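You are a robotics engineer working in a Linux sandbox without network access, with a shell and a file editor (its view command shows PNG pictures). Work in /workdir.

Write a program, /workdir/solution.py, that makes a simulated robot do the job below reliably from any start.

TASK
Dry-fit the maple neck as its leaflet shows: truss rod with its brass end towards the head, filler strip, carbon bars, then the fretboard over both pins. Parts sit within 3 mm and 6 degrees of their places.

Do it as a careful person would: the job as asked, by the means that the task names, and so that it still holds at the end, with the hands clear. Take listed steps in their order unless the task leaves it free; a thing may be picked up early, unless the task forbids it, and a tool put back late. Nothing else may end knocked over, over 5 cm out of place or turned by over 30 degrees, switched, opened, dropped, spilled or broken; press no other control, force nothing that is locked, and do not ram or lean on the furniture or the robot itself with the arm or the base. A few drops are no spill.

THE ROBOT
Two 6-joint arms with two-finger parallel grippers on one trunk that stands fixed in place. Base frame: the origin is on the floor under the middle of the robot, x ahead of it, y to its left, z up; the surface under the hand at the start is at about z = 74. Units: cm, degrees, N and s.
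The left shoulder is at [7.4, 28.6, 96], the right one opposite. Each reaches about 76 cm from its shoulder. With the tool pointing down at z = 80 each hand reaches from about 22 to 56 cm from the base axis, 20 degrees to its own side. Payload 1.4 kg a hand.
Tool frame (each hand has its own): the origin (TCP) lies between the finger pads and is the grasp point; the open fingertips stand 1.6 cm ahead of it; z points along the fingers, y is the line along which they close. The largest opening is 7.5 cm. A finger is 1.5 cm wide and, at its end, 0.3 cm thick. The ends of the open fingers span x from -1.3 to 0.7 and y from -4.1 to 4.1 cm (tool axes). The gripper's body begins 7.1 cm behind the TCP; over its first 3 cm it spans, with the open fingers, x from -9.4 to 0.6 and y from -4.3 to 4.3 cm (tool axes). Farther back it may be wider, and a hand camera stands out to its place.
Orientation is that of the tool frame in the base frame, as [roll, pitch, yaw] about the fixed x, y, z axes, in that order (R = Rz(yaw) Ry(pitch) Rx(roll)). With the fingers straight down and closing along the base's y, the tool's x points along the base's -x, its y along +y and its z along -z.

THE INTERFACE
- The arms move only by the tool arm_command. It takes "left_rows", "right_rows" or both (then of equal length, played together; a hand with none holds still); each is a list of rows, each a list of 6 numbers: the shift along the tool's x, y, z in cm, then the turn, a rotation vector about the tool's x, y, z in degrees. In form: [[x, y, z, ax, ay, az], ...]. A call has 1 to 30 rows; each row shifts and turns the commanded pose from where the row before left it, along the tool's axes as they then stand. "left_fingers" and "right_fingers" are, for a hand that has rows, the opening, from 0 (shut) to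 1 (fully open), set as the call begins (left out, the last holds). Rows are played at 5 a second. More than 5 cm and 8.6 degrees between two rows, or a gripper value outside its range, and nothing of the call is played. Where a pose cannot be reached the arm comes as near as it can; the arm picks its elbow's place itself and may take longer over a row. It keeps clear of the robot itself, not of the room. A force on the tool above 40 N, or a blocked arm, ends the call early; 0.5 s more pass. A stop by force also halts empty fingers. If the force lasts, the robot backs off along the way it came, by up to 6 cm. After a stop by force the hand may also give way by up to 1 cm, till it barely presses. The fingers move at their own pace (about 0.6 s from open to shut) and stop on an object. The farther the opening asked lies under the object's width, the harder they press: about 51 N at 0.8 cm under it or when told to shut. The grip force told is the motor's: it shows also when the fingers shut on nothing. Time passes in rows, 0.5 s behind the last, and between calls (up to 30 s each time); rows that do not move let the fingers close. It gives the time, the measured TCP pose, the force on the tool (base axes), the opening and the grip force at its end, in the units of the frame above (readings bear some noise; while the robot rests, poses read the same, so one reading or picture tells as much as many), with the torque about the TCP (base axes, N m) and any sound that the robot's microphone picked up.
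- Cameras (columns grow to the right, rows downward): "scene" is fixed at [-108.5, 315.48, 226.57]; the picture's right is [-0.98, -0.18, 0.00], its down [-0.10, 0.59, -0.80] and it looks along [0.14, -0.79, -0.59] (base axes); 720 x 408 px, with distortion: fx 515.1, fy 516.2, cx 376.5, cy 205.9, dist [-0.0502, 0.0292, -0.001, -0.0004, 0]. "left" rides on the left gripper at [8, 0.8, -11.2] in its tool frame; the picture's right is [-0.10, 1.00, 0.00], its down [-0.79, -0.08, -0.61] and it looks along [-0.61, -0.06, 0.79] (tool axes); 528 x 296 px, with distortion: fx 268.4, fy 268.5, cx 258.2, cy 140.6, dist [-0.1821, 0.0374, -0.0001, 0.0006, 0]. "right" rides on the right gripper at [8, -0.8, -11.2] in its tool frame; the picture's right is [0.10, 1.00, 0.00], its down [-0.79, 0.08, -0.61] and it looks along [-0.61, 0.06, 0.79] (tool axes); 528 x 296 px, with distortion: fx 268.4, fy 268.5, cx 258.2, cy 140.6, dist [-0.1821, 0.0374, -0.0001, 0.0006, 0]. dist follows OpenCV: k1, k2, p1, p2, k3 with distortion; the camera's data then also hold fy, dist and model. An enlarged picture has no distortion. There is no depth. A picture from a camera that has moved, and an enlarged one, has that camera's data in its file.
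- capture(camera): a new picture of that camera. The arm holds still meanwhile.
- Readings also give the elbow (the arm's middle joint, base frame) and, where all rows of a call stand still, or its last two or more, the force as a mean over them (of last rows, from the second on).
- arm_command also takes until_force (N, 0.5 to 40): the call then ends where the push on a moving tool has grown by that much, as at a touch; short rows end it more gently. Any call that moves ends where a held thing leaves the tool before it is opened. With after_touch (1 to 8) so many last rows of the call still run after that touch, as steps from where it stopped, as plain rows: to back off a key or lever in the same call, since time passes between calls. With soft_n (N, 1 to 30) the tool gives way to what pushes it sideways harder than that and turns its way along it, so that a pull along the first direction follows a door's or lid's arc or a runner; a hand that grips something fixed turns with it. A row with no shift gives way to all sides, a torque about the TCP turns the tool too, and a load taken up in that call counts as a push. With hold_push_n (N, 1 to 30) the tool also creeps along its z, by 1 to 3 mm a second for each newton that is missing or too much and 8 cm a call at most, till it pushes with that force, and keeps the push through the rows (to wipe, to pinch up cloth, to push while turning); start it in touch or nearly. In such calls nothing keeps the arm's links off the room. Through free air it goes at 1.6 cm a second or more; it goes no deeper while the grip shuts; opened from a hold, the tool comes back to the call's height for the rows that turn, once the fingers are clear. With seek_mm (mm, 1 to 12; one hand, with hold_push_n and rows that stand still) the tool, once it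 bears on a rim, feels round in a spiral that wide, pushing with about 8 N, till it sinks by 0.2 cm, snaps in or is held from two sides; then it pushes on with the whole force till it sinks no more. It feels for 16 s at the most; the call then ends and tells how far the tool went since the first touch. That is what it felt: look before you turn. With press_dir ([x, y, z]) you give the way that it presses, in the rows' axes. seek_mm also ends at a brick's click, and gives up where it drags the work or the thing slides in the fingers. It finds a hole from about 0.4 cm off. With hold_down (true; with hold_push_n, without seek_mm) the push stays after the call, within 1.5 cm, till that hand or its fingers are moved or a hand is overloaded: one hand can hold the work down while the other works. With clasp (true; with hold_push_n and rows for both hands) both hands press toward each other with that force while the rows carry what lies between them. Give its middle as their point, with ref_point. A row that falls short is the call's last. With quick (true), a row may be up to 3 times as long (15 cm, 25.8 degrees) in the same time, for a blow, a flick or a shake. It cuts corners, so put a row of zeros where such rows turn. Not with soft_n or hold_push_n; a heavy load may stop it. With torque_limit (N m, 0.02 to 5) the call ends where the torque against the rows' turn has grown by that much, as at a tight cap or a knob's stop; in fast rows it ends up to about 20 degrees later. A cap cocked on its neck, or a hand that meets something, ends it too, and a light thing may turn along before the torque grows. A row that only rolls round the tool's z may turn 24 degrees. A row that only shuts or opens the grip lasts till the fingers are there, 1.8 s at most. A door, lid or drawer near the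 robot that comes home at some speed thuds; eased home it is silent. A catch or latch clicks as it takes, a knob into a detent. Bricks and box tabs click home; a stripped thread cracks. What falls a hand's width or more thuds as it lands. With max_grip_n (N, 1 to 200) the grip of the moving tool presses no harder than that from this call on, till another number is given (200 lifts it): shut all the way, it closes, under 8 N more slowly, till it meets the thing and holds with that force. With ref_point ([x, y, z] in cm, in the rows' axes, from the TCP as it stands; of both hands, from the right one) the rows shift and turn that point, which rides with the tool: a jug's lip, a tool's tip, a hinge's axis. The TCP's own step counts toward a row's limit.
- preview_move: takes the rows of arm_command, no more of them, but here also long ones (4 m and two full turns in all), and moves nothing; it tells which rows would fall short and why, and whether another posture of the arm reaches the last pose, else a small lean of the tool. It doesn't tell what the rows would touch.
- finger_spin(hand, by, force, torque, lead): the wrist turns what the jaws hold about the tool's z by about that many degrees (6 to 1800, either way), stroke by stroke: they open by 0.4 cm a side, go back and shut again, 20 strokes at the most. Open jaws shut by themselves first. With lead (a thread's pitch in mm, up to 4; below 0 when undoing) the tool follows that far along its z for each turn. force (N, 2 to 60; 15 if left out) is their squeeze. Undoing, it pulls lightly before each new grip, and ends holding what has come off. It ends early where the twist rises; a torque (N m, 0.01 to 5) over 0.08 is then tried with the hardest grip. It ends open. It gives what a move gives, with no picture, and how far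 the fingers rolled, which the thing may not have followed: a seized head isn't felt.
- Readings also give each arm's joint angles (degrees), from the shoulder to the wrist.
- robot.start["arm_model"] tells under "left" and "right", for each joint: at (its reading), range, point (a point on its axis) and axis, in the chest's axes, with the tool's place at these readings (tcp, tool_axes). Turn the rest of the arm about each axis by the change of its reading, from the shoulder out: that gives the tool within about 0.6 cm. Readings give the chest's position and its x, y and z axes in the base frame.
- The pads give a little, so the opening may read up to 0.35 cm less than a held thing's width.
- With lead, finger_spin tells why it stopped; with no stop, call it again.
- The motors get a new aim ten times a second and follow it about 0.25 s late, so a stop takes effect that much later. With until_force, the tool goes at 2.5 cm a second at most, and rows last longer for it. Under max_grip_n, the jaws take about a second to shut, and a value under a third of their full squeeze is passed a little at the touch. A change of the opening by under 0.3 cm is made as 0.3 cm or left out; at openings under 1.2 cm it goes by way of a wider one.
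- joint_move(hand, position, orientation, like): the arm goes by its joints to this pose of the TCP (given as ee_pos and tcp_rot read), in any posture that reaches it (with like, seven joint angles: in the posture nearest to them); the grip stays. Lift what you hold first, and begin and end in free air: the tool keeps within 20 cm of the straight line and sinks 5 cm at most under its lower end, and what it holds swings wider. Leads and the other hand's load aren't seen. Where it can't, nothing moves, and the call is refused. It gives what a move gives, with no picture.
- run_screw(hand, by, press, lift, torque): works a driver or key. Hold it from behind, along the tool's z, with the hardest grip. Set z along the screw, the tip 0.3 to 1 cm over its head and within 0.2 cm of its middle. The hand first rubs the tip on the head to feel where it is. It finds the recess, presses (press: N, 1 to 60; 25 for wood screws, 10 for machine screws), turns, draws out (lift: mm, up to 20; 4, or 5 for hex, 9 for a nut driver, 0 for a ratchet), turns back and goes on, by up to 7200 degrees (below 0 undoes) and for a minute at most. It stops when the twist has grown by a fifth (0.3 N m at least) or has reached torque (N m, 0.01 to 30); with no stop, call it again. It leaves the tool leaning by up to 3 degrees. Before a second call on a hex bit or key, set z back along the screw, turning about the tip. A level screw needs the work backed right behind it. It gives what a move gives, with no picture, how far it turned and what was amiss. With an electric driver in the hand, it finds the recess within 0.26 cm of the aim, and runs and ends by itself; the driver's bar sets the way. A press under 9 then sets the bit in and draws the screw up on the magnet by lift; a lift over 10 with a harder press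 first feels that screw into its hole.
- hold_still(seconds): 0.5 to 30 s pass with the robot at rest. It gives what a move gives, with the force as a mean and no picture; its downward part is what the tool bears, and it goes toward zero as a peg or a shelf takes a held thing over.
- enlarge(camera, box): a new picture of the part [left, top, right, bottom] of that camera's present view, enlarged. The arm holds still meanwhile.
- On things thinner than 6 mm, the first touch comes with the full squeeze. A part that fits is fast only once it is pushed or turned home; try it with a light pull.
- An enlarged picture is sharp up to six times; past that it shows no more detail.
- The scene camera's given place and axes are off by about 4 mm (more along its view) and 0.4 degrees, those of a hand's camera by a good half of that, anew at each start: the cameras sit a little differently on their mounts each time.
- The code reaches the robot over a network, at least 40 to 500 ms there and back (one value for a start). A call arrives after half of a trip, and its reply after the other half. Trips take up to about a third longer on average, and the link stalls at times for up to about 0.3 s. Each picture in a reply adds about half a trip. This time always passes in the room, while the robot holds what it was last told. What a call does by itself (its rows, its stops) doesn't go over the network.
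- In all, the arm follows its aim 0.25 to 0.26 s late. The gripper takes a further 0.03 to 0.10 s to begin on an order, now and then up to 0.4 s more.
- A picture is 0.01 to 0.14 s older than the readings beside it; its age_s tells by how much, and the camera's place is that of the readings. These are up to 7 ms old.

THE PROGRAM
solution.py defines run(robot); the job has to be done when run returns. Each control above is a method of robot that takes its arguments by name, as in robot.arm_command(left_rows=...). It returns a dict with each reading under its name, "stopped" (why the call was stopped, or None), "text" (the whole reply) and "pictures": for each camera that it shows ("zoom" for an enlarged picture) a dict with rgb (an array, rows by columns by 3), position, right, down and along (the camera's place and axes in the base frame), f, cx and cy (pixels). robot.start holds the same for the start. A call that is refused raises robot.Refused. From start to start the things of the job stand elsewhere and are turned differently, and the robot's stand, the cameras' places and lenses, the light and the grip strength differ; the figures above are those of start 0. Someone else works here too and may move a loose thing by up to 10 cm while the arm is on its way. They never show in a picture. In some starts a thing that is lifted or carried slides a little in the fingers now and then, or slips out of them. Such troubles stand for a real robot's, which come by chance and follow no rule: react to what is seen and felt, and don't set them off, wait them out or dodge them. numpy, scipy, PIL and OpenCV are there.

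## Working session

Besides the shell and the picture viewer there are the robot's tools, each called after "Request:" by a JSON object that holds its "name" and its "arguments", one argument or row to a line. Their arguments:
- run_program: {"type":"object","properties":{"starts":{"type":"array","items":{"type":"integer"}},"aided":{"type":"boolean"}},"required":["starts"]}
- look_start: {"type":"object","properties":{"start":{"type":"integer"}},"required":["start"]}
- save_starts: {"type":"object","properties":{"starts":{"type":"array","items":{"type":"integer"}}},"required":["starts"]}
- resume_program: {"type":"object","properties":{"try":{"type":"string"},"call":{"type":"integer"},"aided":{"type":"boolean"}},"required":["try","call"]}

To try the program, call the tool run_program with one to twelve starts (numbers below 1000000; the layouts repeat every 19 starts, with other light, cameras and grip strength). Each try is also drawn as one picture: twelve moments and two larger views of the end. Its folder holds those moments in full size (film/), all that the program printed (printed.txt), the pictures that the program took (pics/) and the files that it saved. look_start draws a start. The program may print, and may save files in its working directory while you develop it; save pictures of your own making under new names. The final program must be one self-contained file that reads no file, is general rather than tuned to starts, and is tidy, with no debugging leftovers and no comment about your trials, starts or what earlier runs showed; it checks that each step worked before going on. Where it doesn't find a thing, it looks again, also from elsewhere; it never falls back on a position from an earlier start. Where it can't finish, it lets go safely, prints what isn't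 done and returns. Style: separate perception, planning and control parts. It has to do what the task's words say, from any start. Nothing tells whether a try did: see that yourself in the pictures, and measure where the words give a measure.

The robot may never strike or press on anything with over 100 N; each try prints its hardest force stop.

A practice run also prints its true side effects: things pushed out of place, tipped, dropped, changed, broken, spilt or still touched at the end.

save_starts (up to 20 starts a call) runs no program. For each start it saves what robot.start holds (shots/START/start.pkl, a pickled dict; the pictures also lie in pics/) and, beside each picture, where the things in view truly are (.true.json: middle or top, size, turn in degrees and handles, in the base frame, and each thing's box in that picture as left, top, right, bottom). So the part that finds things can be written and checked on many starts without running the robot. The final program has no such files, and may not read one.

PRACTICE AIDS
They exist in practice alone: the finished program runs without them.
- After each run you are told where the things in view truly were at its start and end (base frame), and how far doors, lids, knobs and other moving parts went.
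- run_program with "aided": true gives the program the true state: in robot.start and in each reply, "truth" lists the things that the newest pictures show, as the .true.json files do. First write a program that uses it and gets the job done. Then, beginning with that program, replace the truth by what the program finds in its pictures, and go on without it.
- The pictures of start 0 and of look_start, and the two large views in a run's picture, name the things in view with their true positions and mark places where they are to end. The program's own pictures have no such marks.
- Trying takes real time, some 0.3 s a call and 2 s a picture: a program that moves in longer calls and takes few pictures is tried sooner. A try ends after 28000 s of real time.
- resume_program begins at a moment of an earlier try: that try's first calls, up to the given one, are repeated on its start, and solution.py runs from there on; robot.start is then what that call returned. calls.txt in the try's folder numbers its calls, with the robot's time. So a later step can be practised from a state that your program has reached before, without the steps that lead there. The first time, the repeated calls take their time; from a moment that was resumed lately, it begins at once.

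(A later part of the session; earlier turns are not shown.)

```bash
cd /workdir; cat dev/c9_job.py
```

```text
# ======================================================================================
# The job: one hand works on a part while the other hand's camera watches one of its ends
# ======================================================================================

class Handling:
    def __init__(self, scout, part, hand):
        self.scout, self.belief, self.planner, self.driver = scout, scout.belief, scout.planner, scout.driver
        self.neck, self.part, self.hand, self.watcher = scout.neck, part, hand, other(hand)
        self.end = 1  # the sign of the part's x at the watched end

    def face(self, pose):
        """Chooses the end that the watcher can reach best when the part has this pose."""
        shoulder = self.belief.arms[self.watcher].chain.points[0]
        self.end = int(np.sign(apply(inverse(pose), shoulder + 20 * X_AXIS)[0]))

    def post(self, hand, pose, end, others):
        """Brings this hand's camera to where it sees one end of the part aslant."""
        targets = apply(pose, end * (self.part.length / 2 - np.array([[1], [-2], [-5], [6], [11]])) * X_AXIS)
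        bearings = heading(pose) + (end < 0) * np.pi + rad([70, -70])
        elevation = 50 if self.part.kind == "board" else 40
        return self.driver.travel_to_any(hand, self.planner.viewpoints(hand, targets, bearings, others, 23, elevation))

    def watch(self, hand, end, span):
        """An enlarged picture of one end of the part."""
        return self.scout.look(hand, [self.part], apply(self.belief.pose(self.part), self.part.end_patch(end, span)))[0]

    def peek(self):
        """An enlarged picture of the part at the fingers, from the working hand."""
        tool = inverse(self.belief.pose(self.part)) @ self.belief.tool(self.hand)
        points = [(tool[0, 3] + np.sign(tool[0, 0]) * x, y, 0) for x in (0, 2, 4, 5.5) for y in (-3.6, 3.6)]
        return self.scout.look(self.hand, [self.part], apply(self.belief.pose(self.part), points))[0]

    def look_closely(self):
        """Measures the part with both cameras, first widely, then closely; tells whether it was there."""
        verdicts = [self.scout.look(hand, [self.part])[0] for hand in (self.watcher, self.hand)]
        verdicts.append(self.watch(self.watcher, self.end, 8))
        say('see', verdicts)
        return any(verdicts) and verdicts[-1] not in (ABSENT, ENDLESS)

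    def check_hold(self):
        if not self.belief.in_fingers(self.hand, self.part):
            raise Trouble(f"the {self.part.name} is not in the fingers")

    def lose(self):
        self.belief.forget(self.part)
        raise Trouble(f"the {self.part.name} is no longer where it was")


class Reaching(Handling):
    """Brings the fingers to a pose in the frame of a part that lies at rest."""

    def arrive(self, goal, opening):
        belief, part, way = self.belief, self.part, np.array([self.over(goal, 6), self.over(goal, 0)])
        self.driver.travel(self.hand, way[0], opening)
        self.face(belief.pose(part))
        self.post(self.watcher, belief.pose(part), self.end, way)
        belief.loosen(part, (0.3, 0.1, 0.02, 0.3, 0.03, 0.3))
        if not self.look_closely():
            self.lose()

    def miss(self, goal):
        """How far the fingertips are from their goal, in the part's axes."""
        tool = inverse(self.belief.pose(self.part)) @ self.belief.tool(self.hand)
        return apply(tool, TIP_Z * Z_AXIS) - apply(goal, TIP_Z * Z_AXIS)

    def over(self, goal, height):
        return self.planner.over(self.hand, self.belief.pose(self.part) @ goal, height)

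    def reach_down(self, goal, opening, within, roll=0.0):
        """Stops short till the fingers are sure to pass the part, which has this roll as seen from where they come.

        The joints stick, so each try ends a little elsewhere; the later ones are judged more mildly.
        """
        part, height = self.part, 1.5
        for mildness in np.linspace(0.85, 2.1, 9):
            self.driver.approach(self.hand, self.over(goal, height), opening)
            if not self.peek():
                self.lose()
            miss = rotation(roll * X_AXIS) @ self.miss(goal)
            say('grasp miss', miss)
            if (np.abs(miss) < mildness * np.array(within)).all():
                return
            height = 0 if abs(miss[1]) < 2 * mildness * within[1] else 1.5
        raise Trouble(f"the fingers did not get to the {part.name}")

    def push(self, shift):
        """Moves the fingers straight on by so much in the part's axes."""
        shifts = np.outer([0.5, 1], self.belief.pose(self.part)[:3, :3] @ shift)
        path = self.planner.posture(self.hand, pose_of(np.eye(3), shifts) @ self.belief.tool(self.hand))
        self.driver.step_by(self.hand, path - self.belief.joints(self.hand))


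class Swing(Reaching):
    """Pulls one side of the board nearer with the shut fingers."""

    def run(self, point, hook, swung):
        belief, part, hand, far = self.belief, self.part, self.hand, np.sign(point[1])
        self.arrive(hook, 0)
        self.reach_down(hook, 0, (0.8, 0.3, 0.25))
        for gap in (HOOK_GAP + far * self.miss(hook)[1], 0.1, 0.1):
            pull = far * (point[1] - apply(inverse(belief.pose(part)) @ swung, (*point, 0))[1])
            if pull < 0.3:
                break
            self.push(-far * (pull + gap) * Y_AXIS)
            belief.put(part, swung, (0.5, 0.5, 0.03, 0.5, 0.05, 2))
            if not self.look_closely():
                self.lose()
            say('swung', pull, (inverse(swung) @ belief.pose(part))[:3, 3], np.degrees(turn_of(inverse(swung) @ belief.pose(part))))
        self.driver.lift(hand, 5)


class Nudge(Reaching):
    """Shifts a strip that lies too far along its channel. The fingers go by the neck, as the strip hardly shows."""

    def __init__(self, scout, strip):
        super().__init__(scout, scout.neck, HANDS[0])
        self.strip = strip

    def lose(self):
        raise Trouble("the neck does not show")

    def come_down(self, place, asides, opening, within):
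        self.hand, goal = self.planner.choose_touch(self.strip.seat * (1, 1, 0) + place, asides)
        if self.hand is None:
            raise Trouble(f"the {self.strip.name} is out of reach")
        self.watcher = other(self.hand)
        self.arrive(goal, FULL_GAP)
        self.reach_down(goal, opening, within)
        return goal

    def draw(self, end):
        """Pinches an end that rests on the wood beyond the channel, and draws it back till it can drop in."""
        opening = self.strip.width + SPARES[0]
        goal = self.come_down((end * (self.strip.length / 2 - 4.5), 0, 0), [0], opening, (0.5, 0.25, 0.1))
        self.driver.fingers(self.hand, 0)
        say('pinched', self.belief.arms[self.hand].gap, self.miss(goal))
        self.push(-1.5 * end * X_AXIS)
        say('drawn', self.belief.arms[self.hand].gap, self.miss(goal))
        self.driver.relax(self.hand)
        self.driver.fingers(self.hand, opening)
        self.driver.lift(self.hand, 6)

    def poke(self, slide):
        """One open finger dips into the pocket at the head, and pushes the filler toward the heel."""
        aside = FULL_GAP / 2 + 0.17
        goal = self.come_down((self.strip.length / 2 + slide + 1.3, 0, -0.36), (-aside, aside), FULL_GAP, (0.3, 0.14, 0.1))
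        for gap in (0.4 + self.miss(goal)[0], *[0] * 6):
            say('poke %.2f' % slide, self.miss(goal))
            self.push(-self.miss(goal) * (0, 1, 1) - (gap + 0.8 * slide) * X_AXIS)
            self.peek()
            self.watch(self.watcher, self.end, 8)
            slide = self.scout.slide_in_channel(self.watcher, self.strip, self.end)
            if not slide > 0.12:
                break
        say('poke %.2f' % slide, self.miss(goal))
        self.push(0.5 * X_AXIS + 0.2 * Z_AXIS)
        self.driver.lift(self.hand, 6)


class Pick(Reaching):
    def run(self, grip, righting):
        """Picks the part up. Tells False, and leaves it, if it turns out to lie the other way round."""
        belief, driver, part, hand = self.belief, self.driver, self.part, self.hand
        self.arrive(righting @ grip, FULL_GAP)
        if part.kind == "rod" and self.scout.shows_brass(self.watcher, part, self.end) == (self.end < 0):
            belief.reframe(part, turned_about(SLEEVE_X * X_AXIS, rotation(np.pi * Z_AXIS)))
            belief.loosen(part, (0.3, 0, 0, 0, 0, 0))
            return False
        leaning = abs(roll_of(righting))
        goal = righting @ raised(grip, -min(0.5 * leaning, 0.2))  # the pads have to get under a leaning strip's corner
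        spare = self.planner.tightness(part, belief.pose(part) @ goal[None])[1][0]
        within = (0.5, 0.3 if part.kind == "board" else 0.2 - 0.1 * leaning, 0.15 * part.size[2])
        self.reach_down(goal, part.width + spare + leaning, np.minimum(within, (1, spare / 7, 1)), roll_of(belief.pose(part)))
        driver.fingers(hand, 0)
        belief.reframe(part, righting)
        belief.loosen(part, (0, 0, 0.3 * leaning, 0, 0, 0))
        self.feel()
        self.take_hold()
        self.peek()
        driver.lift_part(part, 6)
        self.check_hold()
        belief.loosen(part, (0.1, 0.02, 0.05, 0.5, 1.0, 0.3))
        self.peek()
        self.look_closely()
        say(part.name, 'in hand', belief.arms[hand].gap, (inverse(belief.local(part)) @ inverse(grip))[:3, 3], np.degrees(turn_of(belief.local(part) @ grip)))
        return True

    def feel(self):
        """Checks the grip by the fingers' opening, which also tells whether a strip is upright or on its side."""
        part, gap = self.part, self.belief.arms[self.hand].gap
        say('gap', gap)
        if part.kind in ("rod", "bar") and abs(gap + 0.05 - part.height) < 0.07:
            part.set_overturned(not part.overturned)
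            self.belief.loosen(part, (0, 0, 0.15, 0, 0, 0))
        self.check_hold()
        if gap > part.width + (0.75 if part.kind == "board" else 0.08):
            raise Trouble(f"the {part.name} is caught by its corners")

    def take_hold(self):
        """The part now rides with the hand; a strip is squared up between the pads."""
        belief, part = self.belief, self.part
        belief.loosen(part, (0.08, 0.3, 0.06, 4, 0.3, 2))
        belief.hand_over(part, self.hand)
        if part.kind != "board":
            closing = belief.local(part)[1]  # the tool's y in the part's axes, and the part's offset along it
            rates = np.zeros((3, len(belief.state)))
            rates[:, part.slot] = np.eye(6)[[1, 3, 5]]
            surprise = np.sign(closing[1]) * np.array([-closing[3], closing[2], -closing[0]])
            belief.learn(rates, surprise, (0.03, rad(0.4), rad(0.3)))


class Passing(Pick):
    """The other hand takes a held part over in the air. It comes at the part's true top, so the part ends upright."""

    def __init__(self, scout, part):
        super().__init__(scout, part, other(part.holder))
        self.change = np.eye(4)  # from the part's frame to its upright one

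    def over(self, goal, height, around=0.0):
        upright = self.belief.pose(self.part) @ self.change @ frame(turn=around * X_AXIS)
        return self.planner.posture(self.hand, upright @ raised(inverse(self.change) @ goal, height))

    def lose(self):
        raise Trouble(f"the {self.part.name} does not show in the fingers")

    def run(self):
        belief, driver, part, hand = self.belief, self.driver, self.part, self.hand
        plan = self.planner.choose_pass(part)
        if plan is None:
            raise Trouble(f"the {part.name} cannot be passed to the other hand")
        hold, self.change, grip = plan
        goal = self.change @ grip
        driver.travel(self.watcher, hold)
        belief.shake(self.watcher, 0, 3)
        for around in rad([-40, 40]):  # views from aside tell how far off it is
            if driver.travel_to_any(hand, [self.over(goal, PASS_GAP + 1, around)]):
                self.size_up()
        driver.travel(hand, self.over(goal, PASS_GAP), FULL_GAP)
        self.size_up()
        outward = {self.watcher: belief.pose(part)[:3, 2], hand: (belief.pose(part) @ self.change)[:3, 2]}
        try:
            self.reach_down(goal, min(part.size[1] + SPARES[0], FULL_GAP), (0.5, 0.2, 0.1), -roll_of(self.change))
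            driver.fingers(hand, 0)
            say('pass gap', belief.arms[hand].gap)
            if abs(belief.arms[hand].gap / part.size[1] - 1) > 0.25:
                raise Trouble(f"the {hand} hand did not get hold of the {part.name}")
            belief.reframe(part, self.change)
            part.set_overturned(False)
            self.take_hold()
        finally:
            free = other(part.holder)
            driver.fingers(free, FULL_GAP)
            driver.follow(free, [self.planner.posture(free, frame(PASS_GAP * outward[free]) @ belief.tool(free))], 4)
        self.check_hold()
        belief.loosen(part, (0.1, 0.02, 0.1, 2, 1.5, 0.3))
        self.peek()

    def size_up(self):
        if not self.belief.in_fingers(self.watcher, self.part):
            self.lose()
        self.scout.look(self.hand, [self.part])
        self.peek()


class Placing(Handling):
    """Sets a held part down on the neck aslant, one end first. It is steered by that end and by its middle.

    A strip's middle is where the fingers hold it.
    """

    # How closely the leading end (x, y, z) and the middle (y, z) have to follow a step.
    ENTERING = (0.3, 0.06, 0.2, 0.1, 0.8)
    POISED = (0.06, 0.08, 0.2, 0.08, 0.3)
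    SINKING = (0.1, 0.1, 0.15, 0.1, 0.1)
    ZIGZAG = np.array([1, -1, 1, -1, 1, -1, 0.5, 0])

    def __init__(self, scout, part):
        super().__init__(scout, part, part.holder)
        self.face(self.belief.pose(self.neck))
        self.lead = self.end if part.kind in ("bar", "board") else -1  # the middle channel has a wall at the heel only
        ends = (PINS if part.kind == "board" else part.axis(2))[::-self.lead]
        middle = ends.mean(axis=0) if part.kind == "board" else apply(inverse(self.belief.local(part)), TIP_Z * Z_AXIS) * X_AXIS
        self.marks = np.array([ends[0], middle, ends[1]]) - part.height * Z_AXIS

    def standing(self):
        """For the underside's leading end, middle and other end: the offset from its place, and the height over the neck."""
        pose = inverse(self.belief.pose(self.neck)) @ self.belief.pose(self.part)
        return apply(pose, self.marks) - (self.marks + self.part.seat) * (1, 1, 0)

    def off(self, where):
        """The shift that is still needed to get to where: the leading end's x, y, z and the middle's y, z."""
        return where - self.standing().ravel()[[0, 1, 2, 4, 5]]

    def slanted(self, where):
        """The part's pose when it has got to where."""
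        x, _, end, y, middle = where
        pitch = (middle - end) / (self.marks[0, 0] - self.marks[1, 0])
        shift = (*self.part.seat[:2] + (x, y), middle + pitch * self.marks[1, 0])
        return self.belief.pose(self.neck) @ frame(shift, pitch * Y_AXIS) @ frame(self.part.height * Z_AXIS)
< truncated lines 302-331 >
...self.look_closely()

    def hover(self, where):
        for _ in range(4):
            self.driver.approach(self.hand, self.posture_for(where))
            self.measure()
            if (np.abs(self.off(where)) < (0.35, 0.35, 0.45, 0.25, 0.35)).all():
                break

    def steer(self, shift, tolerance, sways=np.zeros((1, 5))):
        """Shifts the leading end and the middle by so much, with these sways on the way."""
        points = apply(self.belief.pose(self.part), self.marks[:2])
        onward = self.planner.small_step(self.hand, points, shift, tolerance)
        aside = [self.planner.small_step(self.hand, points, sway, tolerance, True) for sway in sways]
        self.driver.step_by(self.hand, np.outer(np.linspace(0, 1, len(sways) + 1)[1:], onward) + aside)
        self.belief.loosen(self.part, (0.08, 0.01, 0.04, 0.3, 0.4, 0.1))
        self.measure()

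    def settle(self, where, tolerance, within):
        """Steers toward where till the part is within so much of it, and tells whether it got there."""
        for _ in range(4):
            if (np.abs(self.off(where)) < within).all():
                break
            self.steer(self.off(where), tolerance)
        return (np.abs(self.off(where)) < within).all()

    def withdraw(self):
        self.driver.lift(self.hand, 2.5)
        self.belief.loosen(self.part, (0.1, 0.01, 0.05, 0.3, 1.0, 0.1))
        self.measure()

    def let_go(self):
        self.driver.relax(self.hand)
        self.belief.hand_over(self.part, None)
        self.driver.fingers(self.hand, min(self.belief.arms[self.hand].gap + 0.9 + 0.2 * self.part.width, FULL_GAP))
        self.driver.lift(self.hand, 6)
        self.driver.fingers(self.hand, FULL_GAP)

    def give_up(self):
        """Lays the part on the neck as well as it can."""
        where = (0, 0.7, 0.3, 0.7, 0.3)
        with contextlib.suppress(Trouble):
            self.driver.travel(self.hand, self.posture_for(where, 3.5))
            self.driver.approach(self.hand, self.posture_for(where))
        self.let_go()


class StripPlacing(Placing):
    def run(self):
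        where = np.array([-0.45 * self.lead, 0, 0.65, 0, 1.0])
        self.carry(where)
        for width in (0.2, 0.3, 0.4):
            self.hover(where)
            if self.enter(where, width) and self.butt() and self.sink():
                return self.let_go()
            tell('retry', self.part.kind)
            self.withdraw()
        raise Trouble(f"the {self.part.name} did not go into its channel")

    def enter(self, where, width):
        """Dips the leading end into the channel, short of the channel's end. Swaying, it finds the gap."""
        self.settle(where - (0, 0, 0.3, 0, 0), self.ENTERING, (0.45, 0.12, 0.4, 0.15, 1))
        self.steer(self.off(where - (0, 0, 1.15, 0, 0.3)), self.ENTERING, np.outer(self.ZIGZAG, (0, width, 0, 0, 0)))
        return self.standing()[0, 2] < -0.25

    def butt(self):
        """The rod and the bars fill their channels, so they are pushed against the wall at their leading end."""
        if self.part.kind == "filler":
            return True
        where = (0.35 * self.lead, 0, -0.65, 0, self.tips_below() + 0.8)
        for _ in range(4):
            self.steer(self.off(where) * (1, 0, 1, 1, 1), self.POISED)
            along, _, end = self.standing()[0]
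            if end > -0.1 or self.lead * along > 0:
                break
        return end < -0.1

    def sink(self):
        """Lowers the strip till the fingertips stand on the neck. Its leading end stays down and guides the rest in.

        The wrist levels the strip even if the shoulder sticks, so no step is longer than that end is deep.
        """
        filler = self.part.kind == "filler"
        for leeway in np.linspace(0.11, 0.19, 9):
            deepest = self.tips_below()
            (along, _, end), (_, _, middle), (_, _, far) = self.standing()
            if end > -0.03:
                break
            down, astray = middle < min(deepest + 0.2, -0.04), filler and abs(along) > leeway
            if down and not astray and far < (0.15 if filler else -0.1):
                return True
            end_goal = np.clip(1.5 * deepest, -0.6, -0.22) if down and not astray else -0.6
            # Friction holds a strip back while the fingertips stand on the neck, so they come up to shift it.
            shift = self.off((0, 0, end_goal, 0, deepest + (0.4 if astray else -0.15)))
            shift[:2] = shift[0] if filler else 0.12 * self.lead, 0
            shift[4] = max(shift[4], min(end + 0.15, -0.15))
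            self.steer(shift, self.SINKING)
        return False

    def inspect(self):
        """Whether the strip lies in its channel, which of its ends stand out, and how far it has slid toward the head."""
        scout, part, pose = self.scout, self.part, self.belief.pose(self.neck) @ frame(self.part.seat)
        self.belief.put(part, pose, (0.1, 0.03, 0.03, 1, 0.1, 0.1))
        if part.kind == "rod" and not scout.shows_from_above(self.hand, part):
            return False, [], 0
        seen, proud, slides = [], [], []
        for hand, end in ((self.watcher, self.end), (self.hand, -self.end)):
            self.post(hand, pose, end, self.belief.joints(other(hand)))
            scout.look(hand)
            self.watch(hand, end, 6)
            seen.append(scout.shows_in_channel(hand, part))
            proud += [] if scout.lies_flush(hand, part) else [end]
            slides += [scout.slide_in_channel(hand, part, end)] if part.kind == "filler" else []
        there = part.kind == "rod" or (any(seen) and False not in seen)
        tell(part.kind, self.hand[0], 'there', there, 'proud', proud, np.array(slides))
        return there, proud, 0 if np.isnan(slides).all() else np.nanmean(slides)

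    def check(self):
        """Whether the strip that has left the fingers lies in its place, or can be nudged there."""
        self.part.fitted = True
        there, proud, slide = self.inspect()
        for leeway in (0.18, 0.18, 0.22):
            if there and len(proud) == 1:
                Nudge(self.scout, self.part).draw(proud[0])
            elif there and not proud and slide > leeway:
                Nudge(self.scout, self.part).poke(slide)
            else:
                break
            there, proud, slide = self.inspect()
        if not there or proud or slide > 0.3:
            self.belief.forget(self.part)
        return self.part.fitted


class BoardPlacing(Placing):
    ON_PIN = PIN_HEIGHT - 0.25   # an end that has got lower than this has its pin in its hole
    OFF_PIN = PIN_HEIGHT - 0.16  # and has it there till it is higher than this

    def run(self):
        if self.tips_below() > 0.15:
            return self.set_down()
        above = np.array([0, 0, PIN_HEIGHT + 0.55, 0, PIN_HEIGHT + 0.8])
        self.carry(above)
        self.driver.approach(self.hand, self.posture_for(above, 1.2))  # the arm learns how far the load draws it down
        for short, width in ((0.25, 0.15), (0.12, 0.25), (0.35, 0.25), (0.18, 0.35)):
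            where = above - (short * self.lead, 0, 0, 0, 0)
            self.hover(where)
            if self.first_pin(where, width) and self.second_pin():
                return self.let_go()
            tell('retry board')
            self.withdraw()
        raise Trouble("the fretboard did not go over its pins")

    def first_pin(self, where, width):
        """Lowers the leading end on its pin, short of the hole. Pressed down it slides on, and swaying it finds the hole."""
        self.settle(where - (0, 0, 0.3, 0, 0), (0.07, 0.05, 0.2, 0.1, 0.6), (0.12, 0.1, 0.25, 0.2, 1))
        sways = np.outer(np.r_[self.ZIGZAG[:4], self.ZIGZAG], (0, width, 0, 0, 0))
        shift = self.off(where - (0, 0, where[2] + 0.1, 0, 0.3))
        for _ in range(3):
            self.steer(shift, (0.08, 0.06, 0.15, 0.15, 0.6), sways)
            if self.standing()[0, 2] < self.ON_PIN:
                return True
            shift = self.off(where * (0, 0, 0, 0, 0.8)) * (1, 1, 0, 1, 1) - (0, 0, 0.15, 0, 0)
        return False

    def second_pin(self):
        """Swings the board about the first pin while its other end comes down."""
        for width in (0.12, 0.2, 0.25):
            self.settle((0, 0, 0.1, 0, 0.7), self.POISED, (1, 1, 1, 0.06, 0.5))
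            if self.standing()[0, 2] > self.OFF_PIN:
                break
            self.steer(self.off((0, 0, -0.1, 0, -0.15)) * (0, 0, 1, 1, 1), self.SINKING, np.outer(self.ZIGZAG, (0, 0, 0, width, 0)))
            if (self.standing()[::2, 2] < (self.OFF_PIN, self.ON_PIN)).all():
                return True
        return False

    def set_down(self):
        """Lays the board on the neck beside its place, on one pin and overhanging, to be gripped anew."""
        y = -0.5 * self.planner.outward()
        x = 2.2 * np.sign(PINS[np.argmax(y * PINS[:, 1]), 0])
        self.carry((x, y, 1.6, y, 1.6))
        self.hover((x, y, 1.6, y, 1.6))
        for _ in range(3):
            self.steer(self.off((x, y, 0.1, y, 0.1)), self.SINKING)
            if self.standing()[1, 2] < PIN_HEIGHT:
                break
        self.let_go()

    def check(self):
        """Whether the board that has left the fingers lies on the neck with both pins in its holes."""
        if self.part.anchor is None:
            return False
        self.belief.loosen(self.part, (0.1, 0.1, 0.2, 2, 0.5, 0.3))
        seen = self.look_closely()
        if self.post(self.hand, self.belief.pose(self.part), -self.end, self.belief.joints(self.watcher)):
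            self.scout.look(self.hand, [self.part])
            self.watch(self.hand, -self.end, 8)
        tell('left', seen, self.standing().ravel())
        return seen and np.abs(self.standing()).max() < 0.25


class Fitter:
    ATTEMPTS = 14

    def __init__(self, robot):
        self.neck = Body("neck", "neck", [neck_shape()], (NECK_LENGTH, 5.35, NECK_HEIGHT))
        rod, filler, bar = np.array([(43.3, 0.62, 0.95), (40.6, 0.6, 0.6), (37.0, 0.5, 0.95)])
        bar_shapes = [strip_shape(*bar), strip_shape(*bar[[0, 2, 1]])]
        self.parts = [
            Body("truss rod", "rod", [rod_shape(*rod), rod_shape(*rod[[0, 2, 1]])], rod, (1.2, 0, -0.65), 0.4),
            Body("filler strip", "filler", [strip_shape(*filler)], filler, (-0.08, 0, -0.05), 0.23),
            Body("first carbon bar", "bar", bar_shapes, bar, (0, SIDE_CHANNEL_Y, -0.05), 0.38),
            Body("second carbon bar", "bar", bar_shapes, bar, (0, -SIDE_CHANNEL_Y, -0.05), 0.38),
            Body("fretboard", "board", [board_shape(True), board_shape(False)], (NECK_LENGTH, 5.25, 0.6), (0, 0, 0.6), 0.52, -0.95)]
        self.belief = Belief(robot.start, [self.neck, *self.parts])
        self.planner = Planner(self.belief, self.neck)
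        self.driver = Driver(robot, self.belief, self.planner)
        self.scout = Scout(self.belief, self.planner, self.driver, self.neck)
        self.swung = False

    def fetch(self, part):
        if part.anchor is None:
            self.scout.find(part)
        if part.kind == "board":
            self.swing(part)
        for _ in range(2):
            pose = self.belief.pose(part)
            righting = self.planner.righting(part, pose)
            _, hand, grip = self.planner.choose_grip(part, pose @ righting)
            if hand is None:
                raise Trouble(f"the {part.name} is out of reach")
            say(part.name, hand, self.belief.pose(part)[:3, 3], 'grip', grip[:3, 3], np.degrees(turn_of(grip @ inverse(frame(turn=pointing_down(np.pi * (grip[0, 0] > 0)))))))
            self.planner.failed[hand].append(self.planner.posture(hand, pose @ righting @ grip))
            if Pick(self.scout, part, hand).run(grip, righting):
                self.planner.failed = {hand: [] for hand in HANDS}
                return
        raise Trouble(f"it does not show which way the {part.name} points")

    def ready(self, part):
        """Gets the part upright into a hand that can set it on its seat."""
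        if part.holder is None:
            self.fetch(part)
        for _ in range(2):
            if part.overturned or not (part.kind == "board" or self.planner.reaches_seat(part)):
                tell('PASS', part.name, part.holder, part.overturned)
                Passing(self.scout, part).run()

    def swing(self, board):
        """Draws the board nearer, once, if it lies far away."""
        point, swung = (None, None) if self.swung else self.planner.choose_swing(board)
        hand, hook = self.planner.choose_hook(board, point) if point else (None, None)
        if hand:
            say('swing', hand, self.belief.pose(board)[:3, 3], (inverse(self.belief.pose(self.neck)) @ self.belief.pose(board))[:3, 3], swung[:3, 3])
            Swing(self.scout, board, hand).run(point, hook, swung)
            self.swung = True

    def recover(self, part):
        """After a trouble the hands get clear of the things. A part that is not in the fingers has to be found anew."""
        if not (part.holder and self.belief.in_fingers(part.holder, part)):
            self.belief.forget(part)
        for hand in HANDS:
            if self.belief.tool(hand)[2, 3] < TABLE_Z + NECK_HEIGHT + 5:
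                with contextlib.suppress(Trouble):
                    if part.holder == hand:
                        self.driver.lift_part(part, 4)
                    else:
                        self.driver.fingers(hand, min(self.belief.arms[hand].gap + 1.2, FULL_GAP))
                        self.driver.lift(hand, 6)
        if part.anchor is None:
            self.stand_back()

    def stand_back(self):
        for hand in sorted(HANDS, key=lambda hand: -self.belief.tool(hand)[2, 3]):
            with contextlib.suppress(Trouble):
                self.driver.make_way(hand, self.belief.joints(other(hand)))

    def fit(self, part):
        placing, reason = None, "it did not stay in its place"
        for _ in range(self.ATTEMPTS):
            try:
                if placing is None:
                    self.ready(part)
                    placing = (BoardPlacing if part.kind == "board" else StripPlacing)(self.scout, part)
                if part.holder:
                    placing.run()
                if placing.check():
                    return
                placing = None
            except Trouble as trouble:
                tell('TROUBLE', trouble)
                reason = trouble
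                self.recover(part)
        if part.holder:
            Placing(self.scout, part).give_up()
        raise Trouble(reason)

    def run(self):
        remaining = list(self.parts)
        try:
            self.scout.find_neck()
            while remaining:
                self.fit(remaining[0])
                remaining.pop(0)
        except Trouble as trouble:
            print(f"Not fitted: {', '.join(part.name for part in remaining)} ({trouble}).")
        self.stand_back()


def run(robot):
    Fitter(robot).run()
```

```bash
cd /workdir; sed -n 298,335p dev/c9_job.py; cat dev/c6_plan.py
```

```text
        x, _, end, y, middle = where
        pitch = (middle - end) / (self.marks[0, 0] - self.marks[1, 0])
        shift = (*self.part.seat[:2] + (x, y), middle + pitch * self.marks[1, 0])
        return self.belief.pose(self.neck) @ frame(shift, pitch * Y_AXIS) @ frame(self.part.height * Z_AXIS)

    def posture_for(self, where, height=0):
        return self.planner.over(self.hand, self.slanted(where) @ inverse(self.belief.local(self.part)), height)

    def tips_below(self):
        """How far the lowest fingertip reaches below the part's underside."""
        half = self.belief.arms[self.hand].gap / 2
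        tips = apply(inverse(self.belief.local(self.part)), [(x, y, TIP_Z) for x in TIP_X for y in (-half, half)])
        return -tips[:, 2].min() - self.part.height

    def measure(self):
        self.check_hold()
        verdicts = [self.peek(), self.watch(self.watcher, self.end, 14)]
        if ABSENT in verdicts:
            self.belief.loosen(self.part, (0.8, 0.05, 0.2, 1, 3, 0.5))
            self.look_closely()
            verdicts = [self.peek(), self.watch(self.watcher, self.end, 14)]
        say(caller(), ''.join('-' if v is None else 'nesW'[v] for v in verdicts), self.standing().ravel())
        if not any(verdicts):
            raise Trouble(f"the {self.part.name} does not show in the fingers")

    def carry(self, where):
        """Brings the part over its place, and the watcher beside it."""
        dipped = np.subtract(where, (0, 0, 1.5, 0, 0))
        postures = np.array([self.posture_for(where, 3.5), self.posture_for(where), self.posture_for(dipped)])
        self.driver.travel(self.hand, postures[0])
        self.check_hold()
        self.post(self.watcher, self.slanted(where), self.end, postures)
        self.belief.loosen(self.part, (0.3, 0.02, 0.05, 0.5, 1.0, 0.2))
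        self.look_closely()

    def hover(self, where):
        for _ in range(4):
            self.driver.approach(self.hand, self.posture_for(where))


# ======================================================================================
# Planning: postures, routes, viewpoints and grips
# ======================================================================================

SPARES = (2.2, 1.4, 0.8)  # the fingers come down on a part so much wider than it is; less where room is short
PASS_GAP = 8.0            # a hand that takes a part over or gives it up stands off this far
HOOK_GAP = 0.6            # shut fingers that are to pull on an edge come down this far behind it


def other(hand):
    return HANDS[hand == "left"]


def grid(*ranges):
    return [values.ravel() for values in np.meshgrid(*ranges, indexing="ij")]


class Planner:
    def __init__(self, belief, neck):
        self.belief, self.neck = belief, neck
        self.guard_gap = 2.7  # the robot stops an arm whose spheres come about this near the other's
        self.failed = {hand: [] for hand in HANDS}  # the postures of grips that did not work

    # ---- postures

    def posture(self, hand, tool):
        """The posture at which the tool truly has this pose; NaN where it is out of reach."""
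        chain = self.belief.arms[hand].chain
        joints = true = chain.inverse(tool)
        for _ in range(2):
            joints = joints + true - self.belief.true_joints(hand, joints)
        usable = (chain.room(joints).min(axis=-1) > 0) & (true[..., 2] > chain.low[2] - rad(5))
        return np.where(usable[..., None], joints, np.nan)

    def strain(self, hand, joints):
        """A cost that rises near the joints' limits and near the trunk; infinite for postures that cannot be used."""
        chain = self.belief.arms[hand].chain
        gap = np.nan_to_num(self.trunk_gap(chain.balls(joints)), nan=-2)
        cost = np.exp(-chain.room(joints) / rad([8, 8, 7, 5, 8, 5])) @ [1, 1, 6, 1, 1, 1] + np.exp(-gap)
        return np.where(gap > -1.8, cost, np.inf)  # the spheres are generous

    def parked(self, hand):
        return self.posture(hand, frame((28, 28 if hand == "left" else -28, 97), pointing_down(0)))

    def out_of_the_way(self, hand, others):
        """Postures high up at the arm's own side, the best first, that leave room for the other arm at any of its."""
        x, y, z, facing, lean = grid((18, 23, 28), (22, 28, 34, 40), (97, 103), rad([-30, 0, 30]), rad([0, 25]))
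        joints = self.posture(hand, pose_of(pointing_down(facing, lean), np.c_[x, y if hand == "left" else -y, z]))
        joints = joints[np.isfinite(self.strain(hand, joints))]
        joints = joints[self.room_gap(self.balls(hand, joints)) > 0]
        cost = self.strain(hand, joints) + 3 * np.exp(-self.arm_gap(hand, joints, others) / 2)
        return joints[np.argsort(cost + np.abs(joints - self.parked(hand)).max(axis=1))]

    def small_step(self, hand, points, shift, tolerance, wrist_only=False):
        """Joint turns that shift a held part's end (x, y, z) and its middle (y, z), given in the neck's axes.

        Each turn errs by a share of itself. The shoulder and the elbow also stick and jump, most when they turn back,
        so they take part only where the other joints alone would do worse. The part's roll is left nearly free.
        """
        arm = self.belief.arms[hand]
        twists, axes = arm.chain.twists(self.belief.true_joints(hand)), self.belief.pose(self.neck)[:3, :3].T
        at_end, at_middle = (axes @ (twists[:3] - skew(point) @ twists[3:]) for point in points)
        rates = np.r_[at_end, at_middle[1:], axes[:1] @ twists[3:]] / np.r_[tolerance, rad(2.5)][:, None]
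        wanted, effect = np.r_[np.divide(shift, tolerance), np.zeros(7)], np.linalg.norm(rates, axis=0)
        options = []
        for sticky in ([(0, 0)] if wrist_only else itertools.product((0, 1), repeat=2)):
            system = np.r_[rates * np.r_[1, sticky, 1, 1, 1], np.diag(0.08 * effect)]
            turns = np.linalg.lstsq(system, wanted, rcond=None)[0]
            jumps = (effect * rad(np.where(turns * arm.side < 0, 0.3, 0.15)))[1:3] * sticky
            options.append((np.sum((system @ turns - wanted) ** 2) + jumps @ jumps, turns))
        return min(options, key=lambda option: option[0])[1]

    # ---- room

    def balls(self, hand, joints=None):
        """Spheres round the arm and what it holds."""
        chain, true = self.belief.arms[hand].chain, self.belief.true_joints(hand, joints)
        balls = [chain.balls(true)]
        for body in self.belief.held(hand):
            centres = apply(chain.forward(true) @ self.belief.local(body), body.axis())
            balls.append(np.concatenate([centres, np.full_like(centres[..., :1], 1 + body.width / 2)], axis=-1))
        return np.concatenate(balls, axis=-2)

    def arm_gap(self, hand, joints, others, count=None):
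        """The spare room between this arm at each posture and the other arm (its first count spheres) at any of its.

        It has to be there both truly and by the readings, which the robot's own guard goes by.
        """
        read, others_read = self.belief.arms[hand].chain.balls(joints), self.belief.arms[other(hand)].chain.balls(others)
        read[..., :9, 3] += 1.4  # the arms' links count as thicker there
        others_read[..., :9, 3] += 1.4
        return np.minimum(clearance(self.balls(hand, joints), self.balls(other(hand), others)[..., :count, :]) - 0.7,
                          clearance(read, others_read) - self.guard_gap)

    @staticmethod
    def own_gap(balls):
        """How far a held part stays from the links of its own arm."""
        apart = balls[..., Chain.BALLS:, None, :3] - balls[..., None, :Chain.LINK_BALLS, :3]
        return np.linalg.norm(apart, axis=-1).min(axis=(-2, -1), initial=np.inf) - 6

    @staticmethod
    def trunk_gap(balls):
        return np.min([solid.distance(balls[..., 8:, :3]) - balls[..., 8:, 3] for solid in TRUNK], axis=(0, -1))

    def outward(self):
        """The sign of the neck's y on the side away from the robot."""
        return -np.sign(inverse(self.belief.pose(self.neck))[1, 3])

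    def room_gap(self, balls):
        """How far the spheres stay above the things, and short of the leaflet and of the room beyond the head."""
        if self.neck.anchor is None:
            return (balls[..., 2] - balls[..., 3]).min(axis=-1) - TABLE_Z - 10
        x, y, z = np.moveaxis(apply(inverse(self.belief.pose(self.neck)), balls[..., 6:, :3]), -1, 0)
        return (np.minimum(np.minimum(z - 3.5, 14 - self.outward() * y), 39 - x) - balls[..., 6:, 3]).min(axis=-1)

    def hand_gap(self, tools, opening):
        """How far the fingers and the camera stay from the neck and its jig at these tool poses."""
        outline = [np.linspace(*solid.corners.reshape(2, 4, 3), 3).reshape(-1, 3) + side * opening / 2 * Y_AXIS
                   for side in FINGERS for solid in FINGERS[side]]
        points = apply(inverse(self.belief.pose(self.neck)) @ tools, np.concatenate([*outline, HAND_CAMERA.corners]))
        return np.min([solid.distance(points).min(axis=-1, initial=np.inf) for solid in self.neck.shape.solids], axis=0)

    def tightness(self, part, tools):
        """A cost for the lack of room round the part at these tool poses, and how much wider than it to open there."""
        gaps = np.array([self.hand_gap(tools, part.width + spare) for spare in SPARES])
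        costs = np.where(gaps > 0.02, 4 * np.exp(-np.abs(gaps) / 0.12), np.inf) + np.array([[0], [1], [2.5]])
        return costs.min(axis=0), np.take(SPARES, costs.argmin(axis=0))

    def route(self, hand, goal):
        """Postures that lead to the goal clear of the other arm, the trunk and the room; None if there are none."""
        here, chain = self.belief.joints(hand), self.belief.arms[hand].chain
        tools = chain.forward(self.belief.true_joints(hand, np.array([here, goal])))
        ups = list(self.posture(hand, frame((-4, 0, 6)) @ tools))
        ways = [[], ups[:1], ups[1:], ups]
        if self.belief.held(hand):  # a long part turns round high up, in the open
            places = apply(self.belief.pose(self.neck), [(x, self.outward() * y, 16) for y in (-8, -4, -12) for x in (0, -8, 8)])
            ways += [list(self.posture(hand, pose_of(tools[:, :3, :3], place))) for place in places]
        else:
            ways += [[self.parked(hand)], [ups[0], self.parked(hand), ups[1]]]
        for way in ways:
            way = np.array([here, *way, goal])
            if np.isnan(way).any():
                continue
            joints = np.linspace(way[:-1], way[1:], 14, axis=1).reshape(-1, 6)
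            balls, arm_gaps = self.balls(hand, joints), self.arm_gap(hand, joints, self.belief.joints(other(hand)))
            gaps = np.array([self.trunk_gap(balls), self.trunk_gap(chain.balls(joints)), self.room_gap(balls), self.own_gap(balls)])
            if (arm_gaps.min() > min(0, arm_gaps[0] - 0.3)
                    and (gaps.min(axis=1) > np.minimum(0, np.minimum(gaps[:, 0], gaps[:, -1]) - 0.7)).all()):
                return list(way[1:])
        return None

    # ---- viewpoints

    def viewpoints(self, hand, targets, bearings, others, distance, elevation):
        """Postures, the best first, whose camera sees the first two targets, and if possible the others.

        They stay in sight at any of the other arm's postures.
        """
        far, high, around, aside, tilt = grid(distance * np.array([1, 1.15, 1.35, 1.6, 1.9]), rad(np.arange(25, 76, 10)),
                                              rad(np.arange(0, 360, 15)), rad([-24, -12, 0, 12, 24]), rad([14, 19, 24]))
        off = np.abs((around[:, None] - bearings + np.pi) % (2 * np.pi) - np.pi).min(axis=1)
        cost = 2 * (far / distance - 1) + np.abs(high - rad(elevation)) / rad(30) + (off / rad(50)) ** 2 + np.abs(aside)
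        eyes = targets[0] + far[:, None] * np.c_[np.cos(high) * np.cos(around), np.cos(high) * np.sin(around), np.sin(high)]
        turns = pointing_down(around + np.pi + aside, np.arctan(np.cos(aside) / np.tan(high)) - tilt)
        mount, lens = self.belief.mount(hand), self.belief.arms[hand].lens
        tools = pose_of(turns, eyes - turns @ mount[:3, 3])
        pixels = lens.project(apply(inverse(tools @ mount), targets))
        past_fingers = pixels[..., 1] < lens.project(apply(inverse(mount), (TIP_X[1], 0, TIP_Z)))[1]
        unseen = ~(lens.contains(pixels, 14) & past_fingers).T
        joints = self.posture(hand, tools)
        cost += self.strain(hand, joints) + np.abs(np.nan_to_num(joints) - self.belief.joints(hand)).max(axis=1) / 8
        cost[unseen[:2].any(axis=0)] = np.inf
        best = np.argsort(cost)[:min(np.isfinite(cost).sum(), 1500)]
        avoid = self.balls(other(hand), others)[..., :Chain.BALLS, :]
        sights = [np.linspace(eyes[best], target, 10, axis=1)[:, :-1] for target in targets]
        blocked = np.array([clearance(np.dstack([sight, 0 * sight[..., :1]]), avoid) < -1 for sight in sights])
        blocked |= unseen[:, best] | [BEAM.blocks(target, eyes[best], 1) for target in targets]
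        wood, to_neck = self.neck.shape.solids[0], inverse(self.belief.pose(self.neck))
        blocked |= [wood.blocks(target, apply(to_neck, eyes[best]), 0) & (wood.distance(target) > 0.1)
                    for target in apply(to_neck, targets)]
        gap = self.arm_gap(hand, joints[best], others)
        cost = cost[best] + 0.5 * blocked.sum(axis=0) + np.exp(1 - gap)
        good = (self.room_gap(self.balls(hand, joints[best])) > 0) & (gap > 1) & ~blocked[0]
        return joints[best[good]][np.argsort(cost[good])]

    # ---- grips

    @staticmethod
    def grips(part, x, facing, lean, roll, depth):
        """Tool poses in the part's frame, at which the higher fingertip reaches this deep below the part's top."""
        turns = pointing_down(facing, lean, roll)
        tip = turns @ [np.mean(TIP_X), 0, TIP_Z]
        corner = np.abs(turns[:, 2, 0]) * np.ptp(TIP_X) / 2
        tip_z = corner - depth - part.width / 2 * np.abs(np.tan(roll))
        pad = tip - turns[:, :, 2] * ((tip_z + part.depth / 2) / turns[:, 2, 2])[:, None]
        return pose_of(turns, np.c_[x - pad[:, 0], -pad[:, 1], tip_z - tip[:, 2]])

    @staticmethod
    def righting(part, pose):
        """How a strip that leans far over is to turn about its lowest edge, in its own frame, as the pads close on it."""
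        roll = roll_of(pose)
        edge = np.array([0, -np.sign(roll) * part.width / 2, -part.height])
        return turned_about(edge, rotation((np.clip(roll, -rad(25), rad(25)) - roll) * X_AXIS))

    def seat_cost(self, part, hand, grips):
        """How hard it is for the hand to set the part on its seat with each of these grips; over 8 if it cannot."""
        seat = self.belief.pose(self.neck) @ frame((*part.seat[:2], 0))
        joints = self.posture(hand, np.array([seat, raised(seat, 5)]) @ grips[:, None])
        # An arm that reaches along the neck has the least fine control over a part's place along it.
        along = unit((seat[:3, 3] - self.belief.arms[hand].chain.points[0]) * [1, 1, 0]) @ seat[:3, 0]
        cost = along ** 4 + np.minimum(self.strain(hand, joints), 10).sum(axis=1) / 2
        return cost + 3 * np.exp(np.fmin(rad(35) - joints[:, 0, 2], 0) / rad(12))  # fine steps need a bent elbow

    def reaches_seat(self, part):
        seat = self.belief.pose(self.neck) @ frame((*part.seat[:2], 0.5))
        return not np.isnan(self.posture(part.holder, seat @ inverse(self.belief.local(part)))).any()

    def choose_grip(self, part, pose):
        """The cost, hand and grip that take the part at this pose with most ease, and can set it on its seat if any can.

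        The board may lie beyond the reach of a square grip, so askew ones count too, at a price. They go as deep as
        the table allows, and serve only to bring it nearer. An overturned part is taken off its middle, which leaves
        room for the other hand.
        """
        wide = part.kind == "board"
        shifts, yaws, rolls = ((np.arange(-6, 7, 2), np.arange(-9, 10, 3), np.arange(-10, 11, 2.5)) if wide
                               else (np.arange(-10, 11, 2), [0], [-6, 0, 6]))
        facing, lean, shift, yaw, roll = grid((0, np.pi), rad(np.arange(-25, 41, 5)), shifts, rad(yaws), rad(rolls))
        askew = wide & ((roll != 0) | (yaw != 0))  # a strip just rolls along with the pads
        room = pose[2, 3] - TABLE_Z - 0.15 - (part.width + 0.7) * np.abs(np.tan(roll))
        depth = np.where(askew, np.minimum(room, 0.9), part.depth)
        grips = self.grips(part, part.balance + shift, facing + yaw, lean, roll, depth)
        price = (lean / rad(35)) ** 2 + np.where(askew, np.where(room > 0.5, 2, np.inf), 0)
        price += np.abs(yaw) / rad(2.5) + np.abs(roll) / rad(4) + (roll / rad(7)) ** 4 / 3
        if part.overturned:
            price += np.abs(shift * np.cos(facing) + (4 if wide else 8)) / 2
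        else:
            price += np.abs(shift) / 1.5 if wide else np.abs(shift) / 5 + np.maximum(np.abs(shift) - 4, 0) * 0.8
        best = (np.inf, None, None)
        for hand in HANDS:
            joints = self.posture(hand, pose @ grips)
            cost = price + self.strain(hand, joints) + np.fmax(rad(40) - joints[:, 2], 0) / rad(2.5)
            for tried in self.failed[hand]:
                cost += 1.5 * np.exp(-np.linalg.norm(joints - tried, axis=1) / rad(20))
            chosen = np.argsort(cost)[:min(np.isfinite(cost).sum(), 600)]
            cost[chosen] += self.tightness(part, pose @ grips[chosen])[0]
            chosen = chosen[np.argsort(cost[chosen])[:min(np.isfinite(cost[chosen]).sum(), 150)]]
            if len(chosen):
                cost = cost[chosen] + np.minimum(self.strain(hand, self.posture(hand, raised(pose, 3) @ grips[chosen])), 3) / 2
                cost += (self.seat_cost(part, other(hand), grips[~askew]).min() if part.overturned
                         else self.seat_cost(part, hand, grips[chosen]))
                best = min(best, (cost.min(), hand, grips[chosen[cost.argmin()]]), key=lambda item: item[0])
        return best

    def choose_pass(self, part):
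        """How the other hand can take a held part over in the air, upright.

        Gives the holder's posture, the change from the part's frame to its upright one, and the new grip in that.
        """
        giver, taker, held = part.holder, other(part.holder), inverse(self.belief.local(part))
        angles = [0] if not part.overturned else [180] if part.kind == "board" else [-90, 90]
        facing, lean, shift, angle = grid((0, np.pi), rad(np.arange(-10, 41, 10)), np.arange(-8, 9, 2), rad(angles))
        changes = pose_of(rotation(np.outer(angle, X_AXIS)), -part.height / 2 * Z_AXIS) @ frame(part.size[2] / 2 * Z_AXIS)
        grips = self.grips(part, part.balance + shift, facing, lean, 0 * lean, part.depth)
        hands = [np.concatenate([apply(tools, Chain.HAND_BALLS[:, :3]), np.tile(Chain.HAND_BALLS[:, 3:], (len(tools), 1, 1))], -1)
                 for tools in (changes @ grips, held[None])]
        spare = clearance(*hands) - self.guard_gap
        price = np.abs(shift) / 3 + (lean / rad(45)) ** 2 + self.seat_cost(part, taker, grips) / 2 + 2 * np.exp(-spare)
        chosen = np.argsort(price)[:24]

        x, y, z, yaw, roll = grid((32, 38, 44), np.arange(-21, 22, 7), (88, 94), rad(np.arange(0, 360, 15)), rad(np.arange(-120, 121, 20)))
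        poses = pose_of(rotation(np.outer(yaw, Z_AXIS)) @ rotation(np.outer(roll, X_AXIS)), np.c_[x, y, z])
        holds = self.posture(giver, poses[:, None] @ np.array([held, raised(held, PASS_GAP)]))
        cost, balls = self.strain(giver, holds).sum(axis=1), self.balls(giver, holds[:, 0])
        usable = (cost < 4) & (np.min([self.room_gap(balls), self.trunk_gap(balls), self.own_gap(balls)], axis=0) > 0)
        poses, holds, cost = poses[usable], holds[usable, 0], cost[usable]
        takes = self.posture(taker, poses[:, None] @ (changes @ grips)[chosen])
        cost = cost[:, None] + price[chosen] + np.exp(1 - self.belief.arms[taker].chain.room(takes) / rad(10)).sum(axis=-1)

        options = []
        for place, k in zip(*np.unravel_index(np.argsort(cost, axis=None)[:3000], cost.shape)):
            if len(options) >= 100:
                break
            change, grip = changes[chosen[k]], grips[chosen[k]]
            way = self.posture(taker, poses[place] @ change @ np.array([grip, raised(grip, PASS_GAP)]))
            if np.isfinite(self.strain(taker, way)).all() and self.room_gap(self.balls(taker, way)).min() > 0:
                gap = min(self.arm_gap(taker, way[0], holds[place], Chain.BALLS), self.arm_gap(taker, way[1], holds[place]) + 1)
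                options += [(cost[place, k] + 3 * np.exp(-gap), holds[place], change, grip)] if gap > 0.8 else []
        say('pass options', len(options), usable.sum(), spare[chosen], min([option[0] for option in options], default=None))
        return min(options, key=lambda option: option[0])[1:] if options else None

    def choose_swing(self, board):
        """Where to pull on the board's far edge, and its pose afterwards, if that makes it easier to take.

        Pulled on one side, it swings about its rest's support on the other, till its end is close to the jig.
        """
        pose = self.belief.pose(board)
        cost, swing = self.choose_grip(board, pose)[0] - 0.5, (None, None)
        if cost < 2.5 or np.abs(apply(pose, PINS)[:, 2] - board.height - TABLE_Z - REST_HEIGHT).max() > 0.35:
            return swing
        far = -np.sign(inverse(pose)[1, 3])
        for side in (-1, 1):
            swung = pose @ turned_about(-side * SUPPORT_X * X_AXIS, rotation(np.outer(rad(np.arange(1, 17)), -0.5 * side * far * Z_AXIS)))
            ends = apply(inverse(self.belief.pose(self.neck)) @ swung, [(20 * side, -far * (2.63 - 0.28 * side), 0)])[:, 0]
            for new_pose in swung[np.abs(ends[:, 1]) > JIG_HALF_WIDTH + 0.1][-1:]:
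                new_cost = self.choose_grip(board, new_pose)[0]
                if new_cost < cost:
                    cost, swing = new_cost, ((9 * side, far * (2.63 - 0.13 * side)), new_pose)
        return swing

    def choose_hook(self, board, point):
        """The hand, and the pose in the board's frame, at which the shut fingers stand just behind this point of its edge."""
        facing, yaw, lean, roll = grid((0, np.pi), rad(np.arange(-30, 31, 10)), rad(np.arange(-30, 31, 6)), rad(np.arange(-40, 41, 4)))
        turns, far = pointing_down(facing + yaw, lean, roll), np.sign(point[1])
        ends = np.array([FINGERS[side][0].corners.reshape(2, 4, 3) for side in FINGERS])
        outline = np.linspace(ends[:, 0], ends[:, 1], 12).reshape(-1, 3) @ np.swapaxes(turns, 1, 2)
        height = -0.9 - outline[..., 2].min(axis=1)
        inner = np.where(outline[..., 2] + height[:, None] < 0, far * outline[..., 1], np.inf).min(axis=1)
        hooks = pose_of(turns, np.c_[point[0] - TIP_Z * turns[:, 0, 2], point[1] + far * (HOOK_GAP - inner), height])
        bulk = np.r_[FINGERS[1][-1].corners, FINGERS[-1][-1].corners, GRIPPER_BODY.corners, HAND_CAMERA.corners]
        price = (lean / rad(30)) ** 2 + (roll / rad(22)) ** 2 + (yaw / rad(30)) ** 2
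        price[apply(hooks, bulk)[..., 2].min(axis=1) < 1] = np.inf
        costs = np.array([price + self.strain(hand, self.posture(hand, self.belief.pose(board) @ hooks)) for hand in HANDS])
        hand, index = np.unravel_index(costs.argmin(), costs.shape)
        return (HANDS[hand], hooks[index]) if np.isfinite(costs.min()) else (None, None)

    def choose_touch(self, place, asides):
        """The hand, and its pose in the neck's frame, that bring the fingertips to this place, or so far to one side of it.

        They close across the neck. The hand that belongs to that end of the neck is preferred.
        """
        neck, (x, y, z) = self.belief.pose(self.neck), place
        facing, lean, aside = grid((0, np.pi), rad(np.arange(-20, 46, 5)), asides)
        touches = pose_of(np.eye(3), np.outer(y + aside, Y_AXIS)) @ self.grips(self.neck, x, facing, lean, 0 * lean, -z)
        costs = np.array([(lean / rad(35)) ** 2 + self.strain(hand, self.posture(hand, neck @ touches))
                          - np.sign(x) * self.belief.arms[hand].chain.points[0] @ neck[:3, 0] / 30 for hand in HANDS])
        hand, index = np.unravel_index(costs.argmin(), costs.shape)
        return (HANDS[hand], touches[index]) if np.isfinite(costs.min()) else (None, None)

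    def over(self, hand, tool, height):
        """A posture about this far over a tool pose, drawn in toward the shoulder if the arm would be too straight."""
        inward, shifts = unit((self.belief.arms[hand].chain.points[0] - tool[:3, 3]) * [1, 1, 0]), np.arange(0, 3, 0.1)
        joints = self.posture(hand, pose_of(np.eye(3), height * Z_AXIS + shifts[:, None] * inward) @ tool)
        return joints[np.argmax(joints[:, 2] > np.where(shifts < 0.2 * height - 0.3, rad(42), 0))]
```

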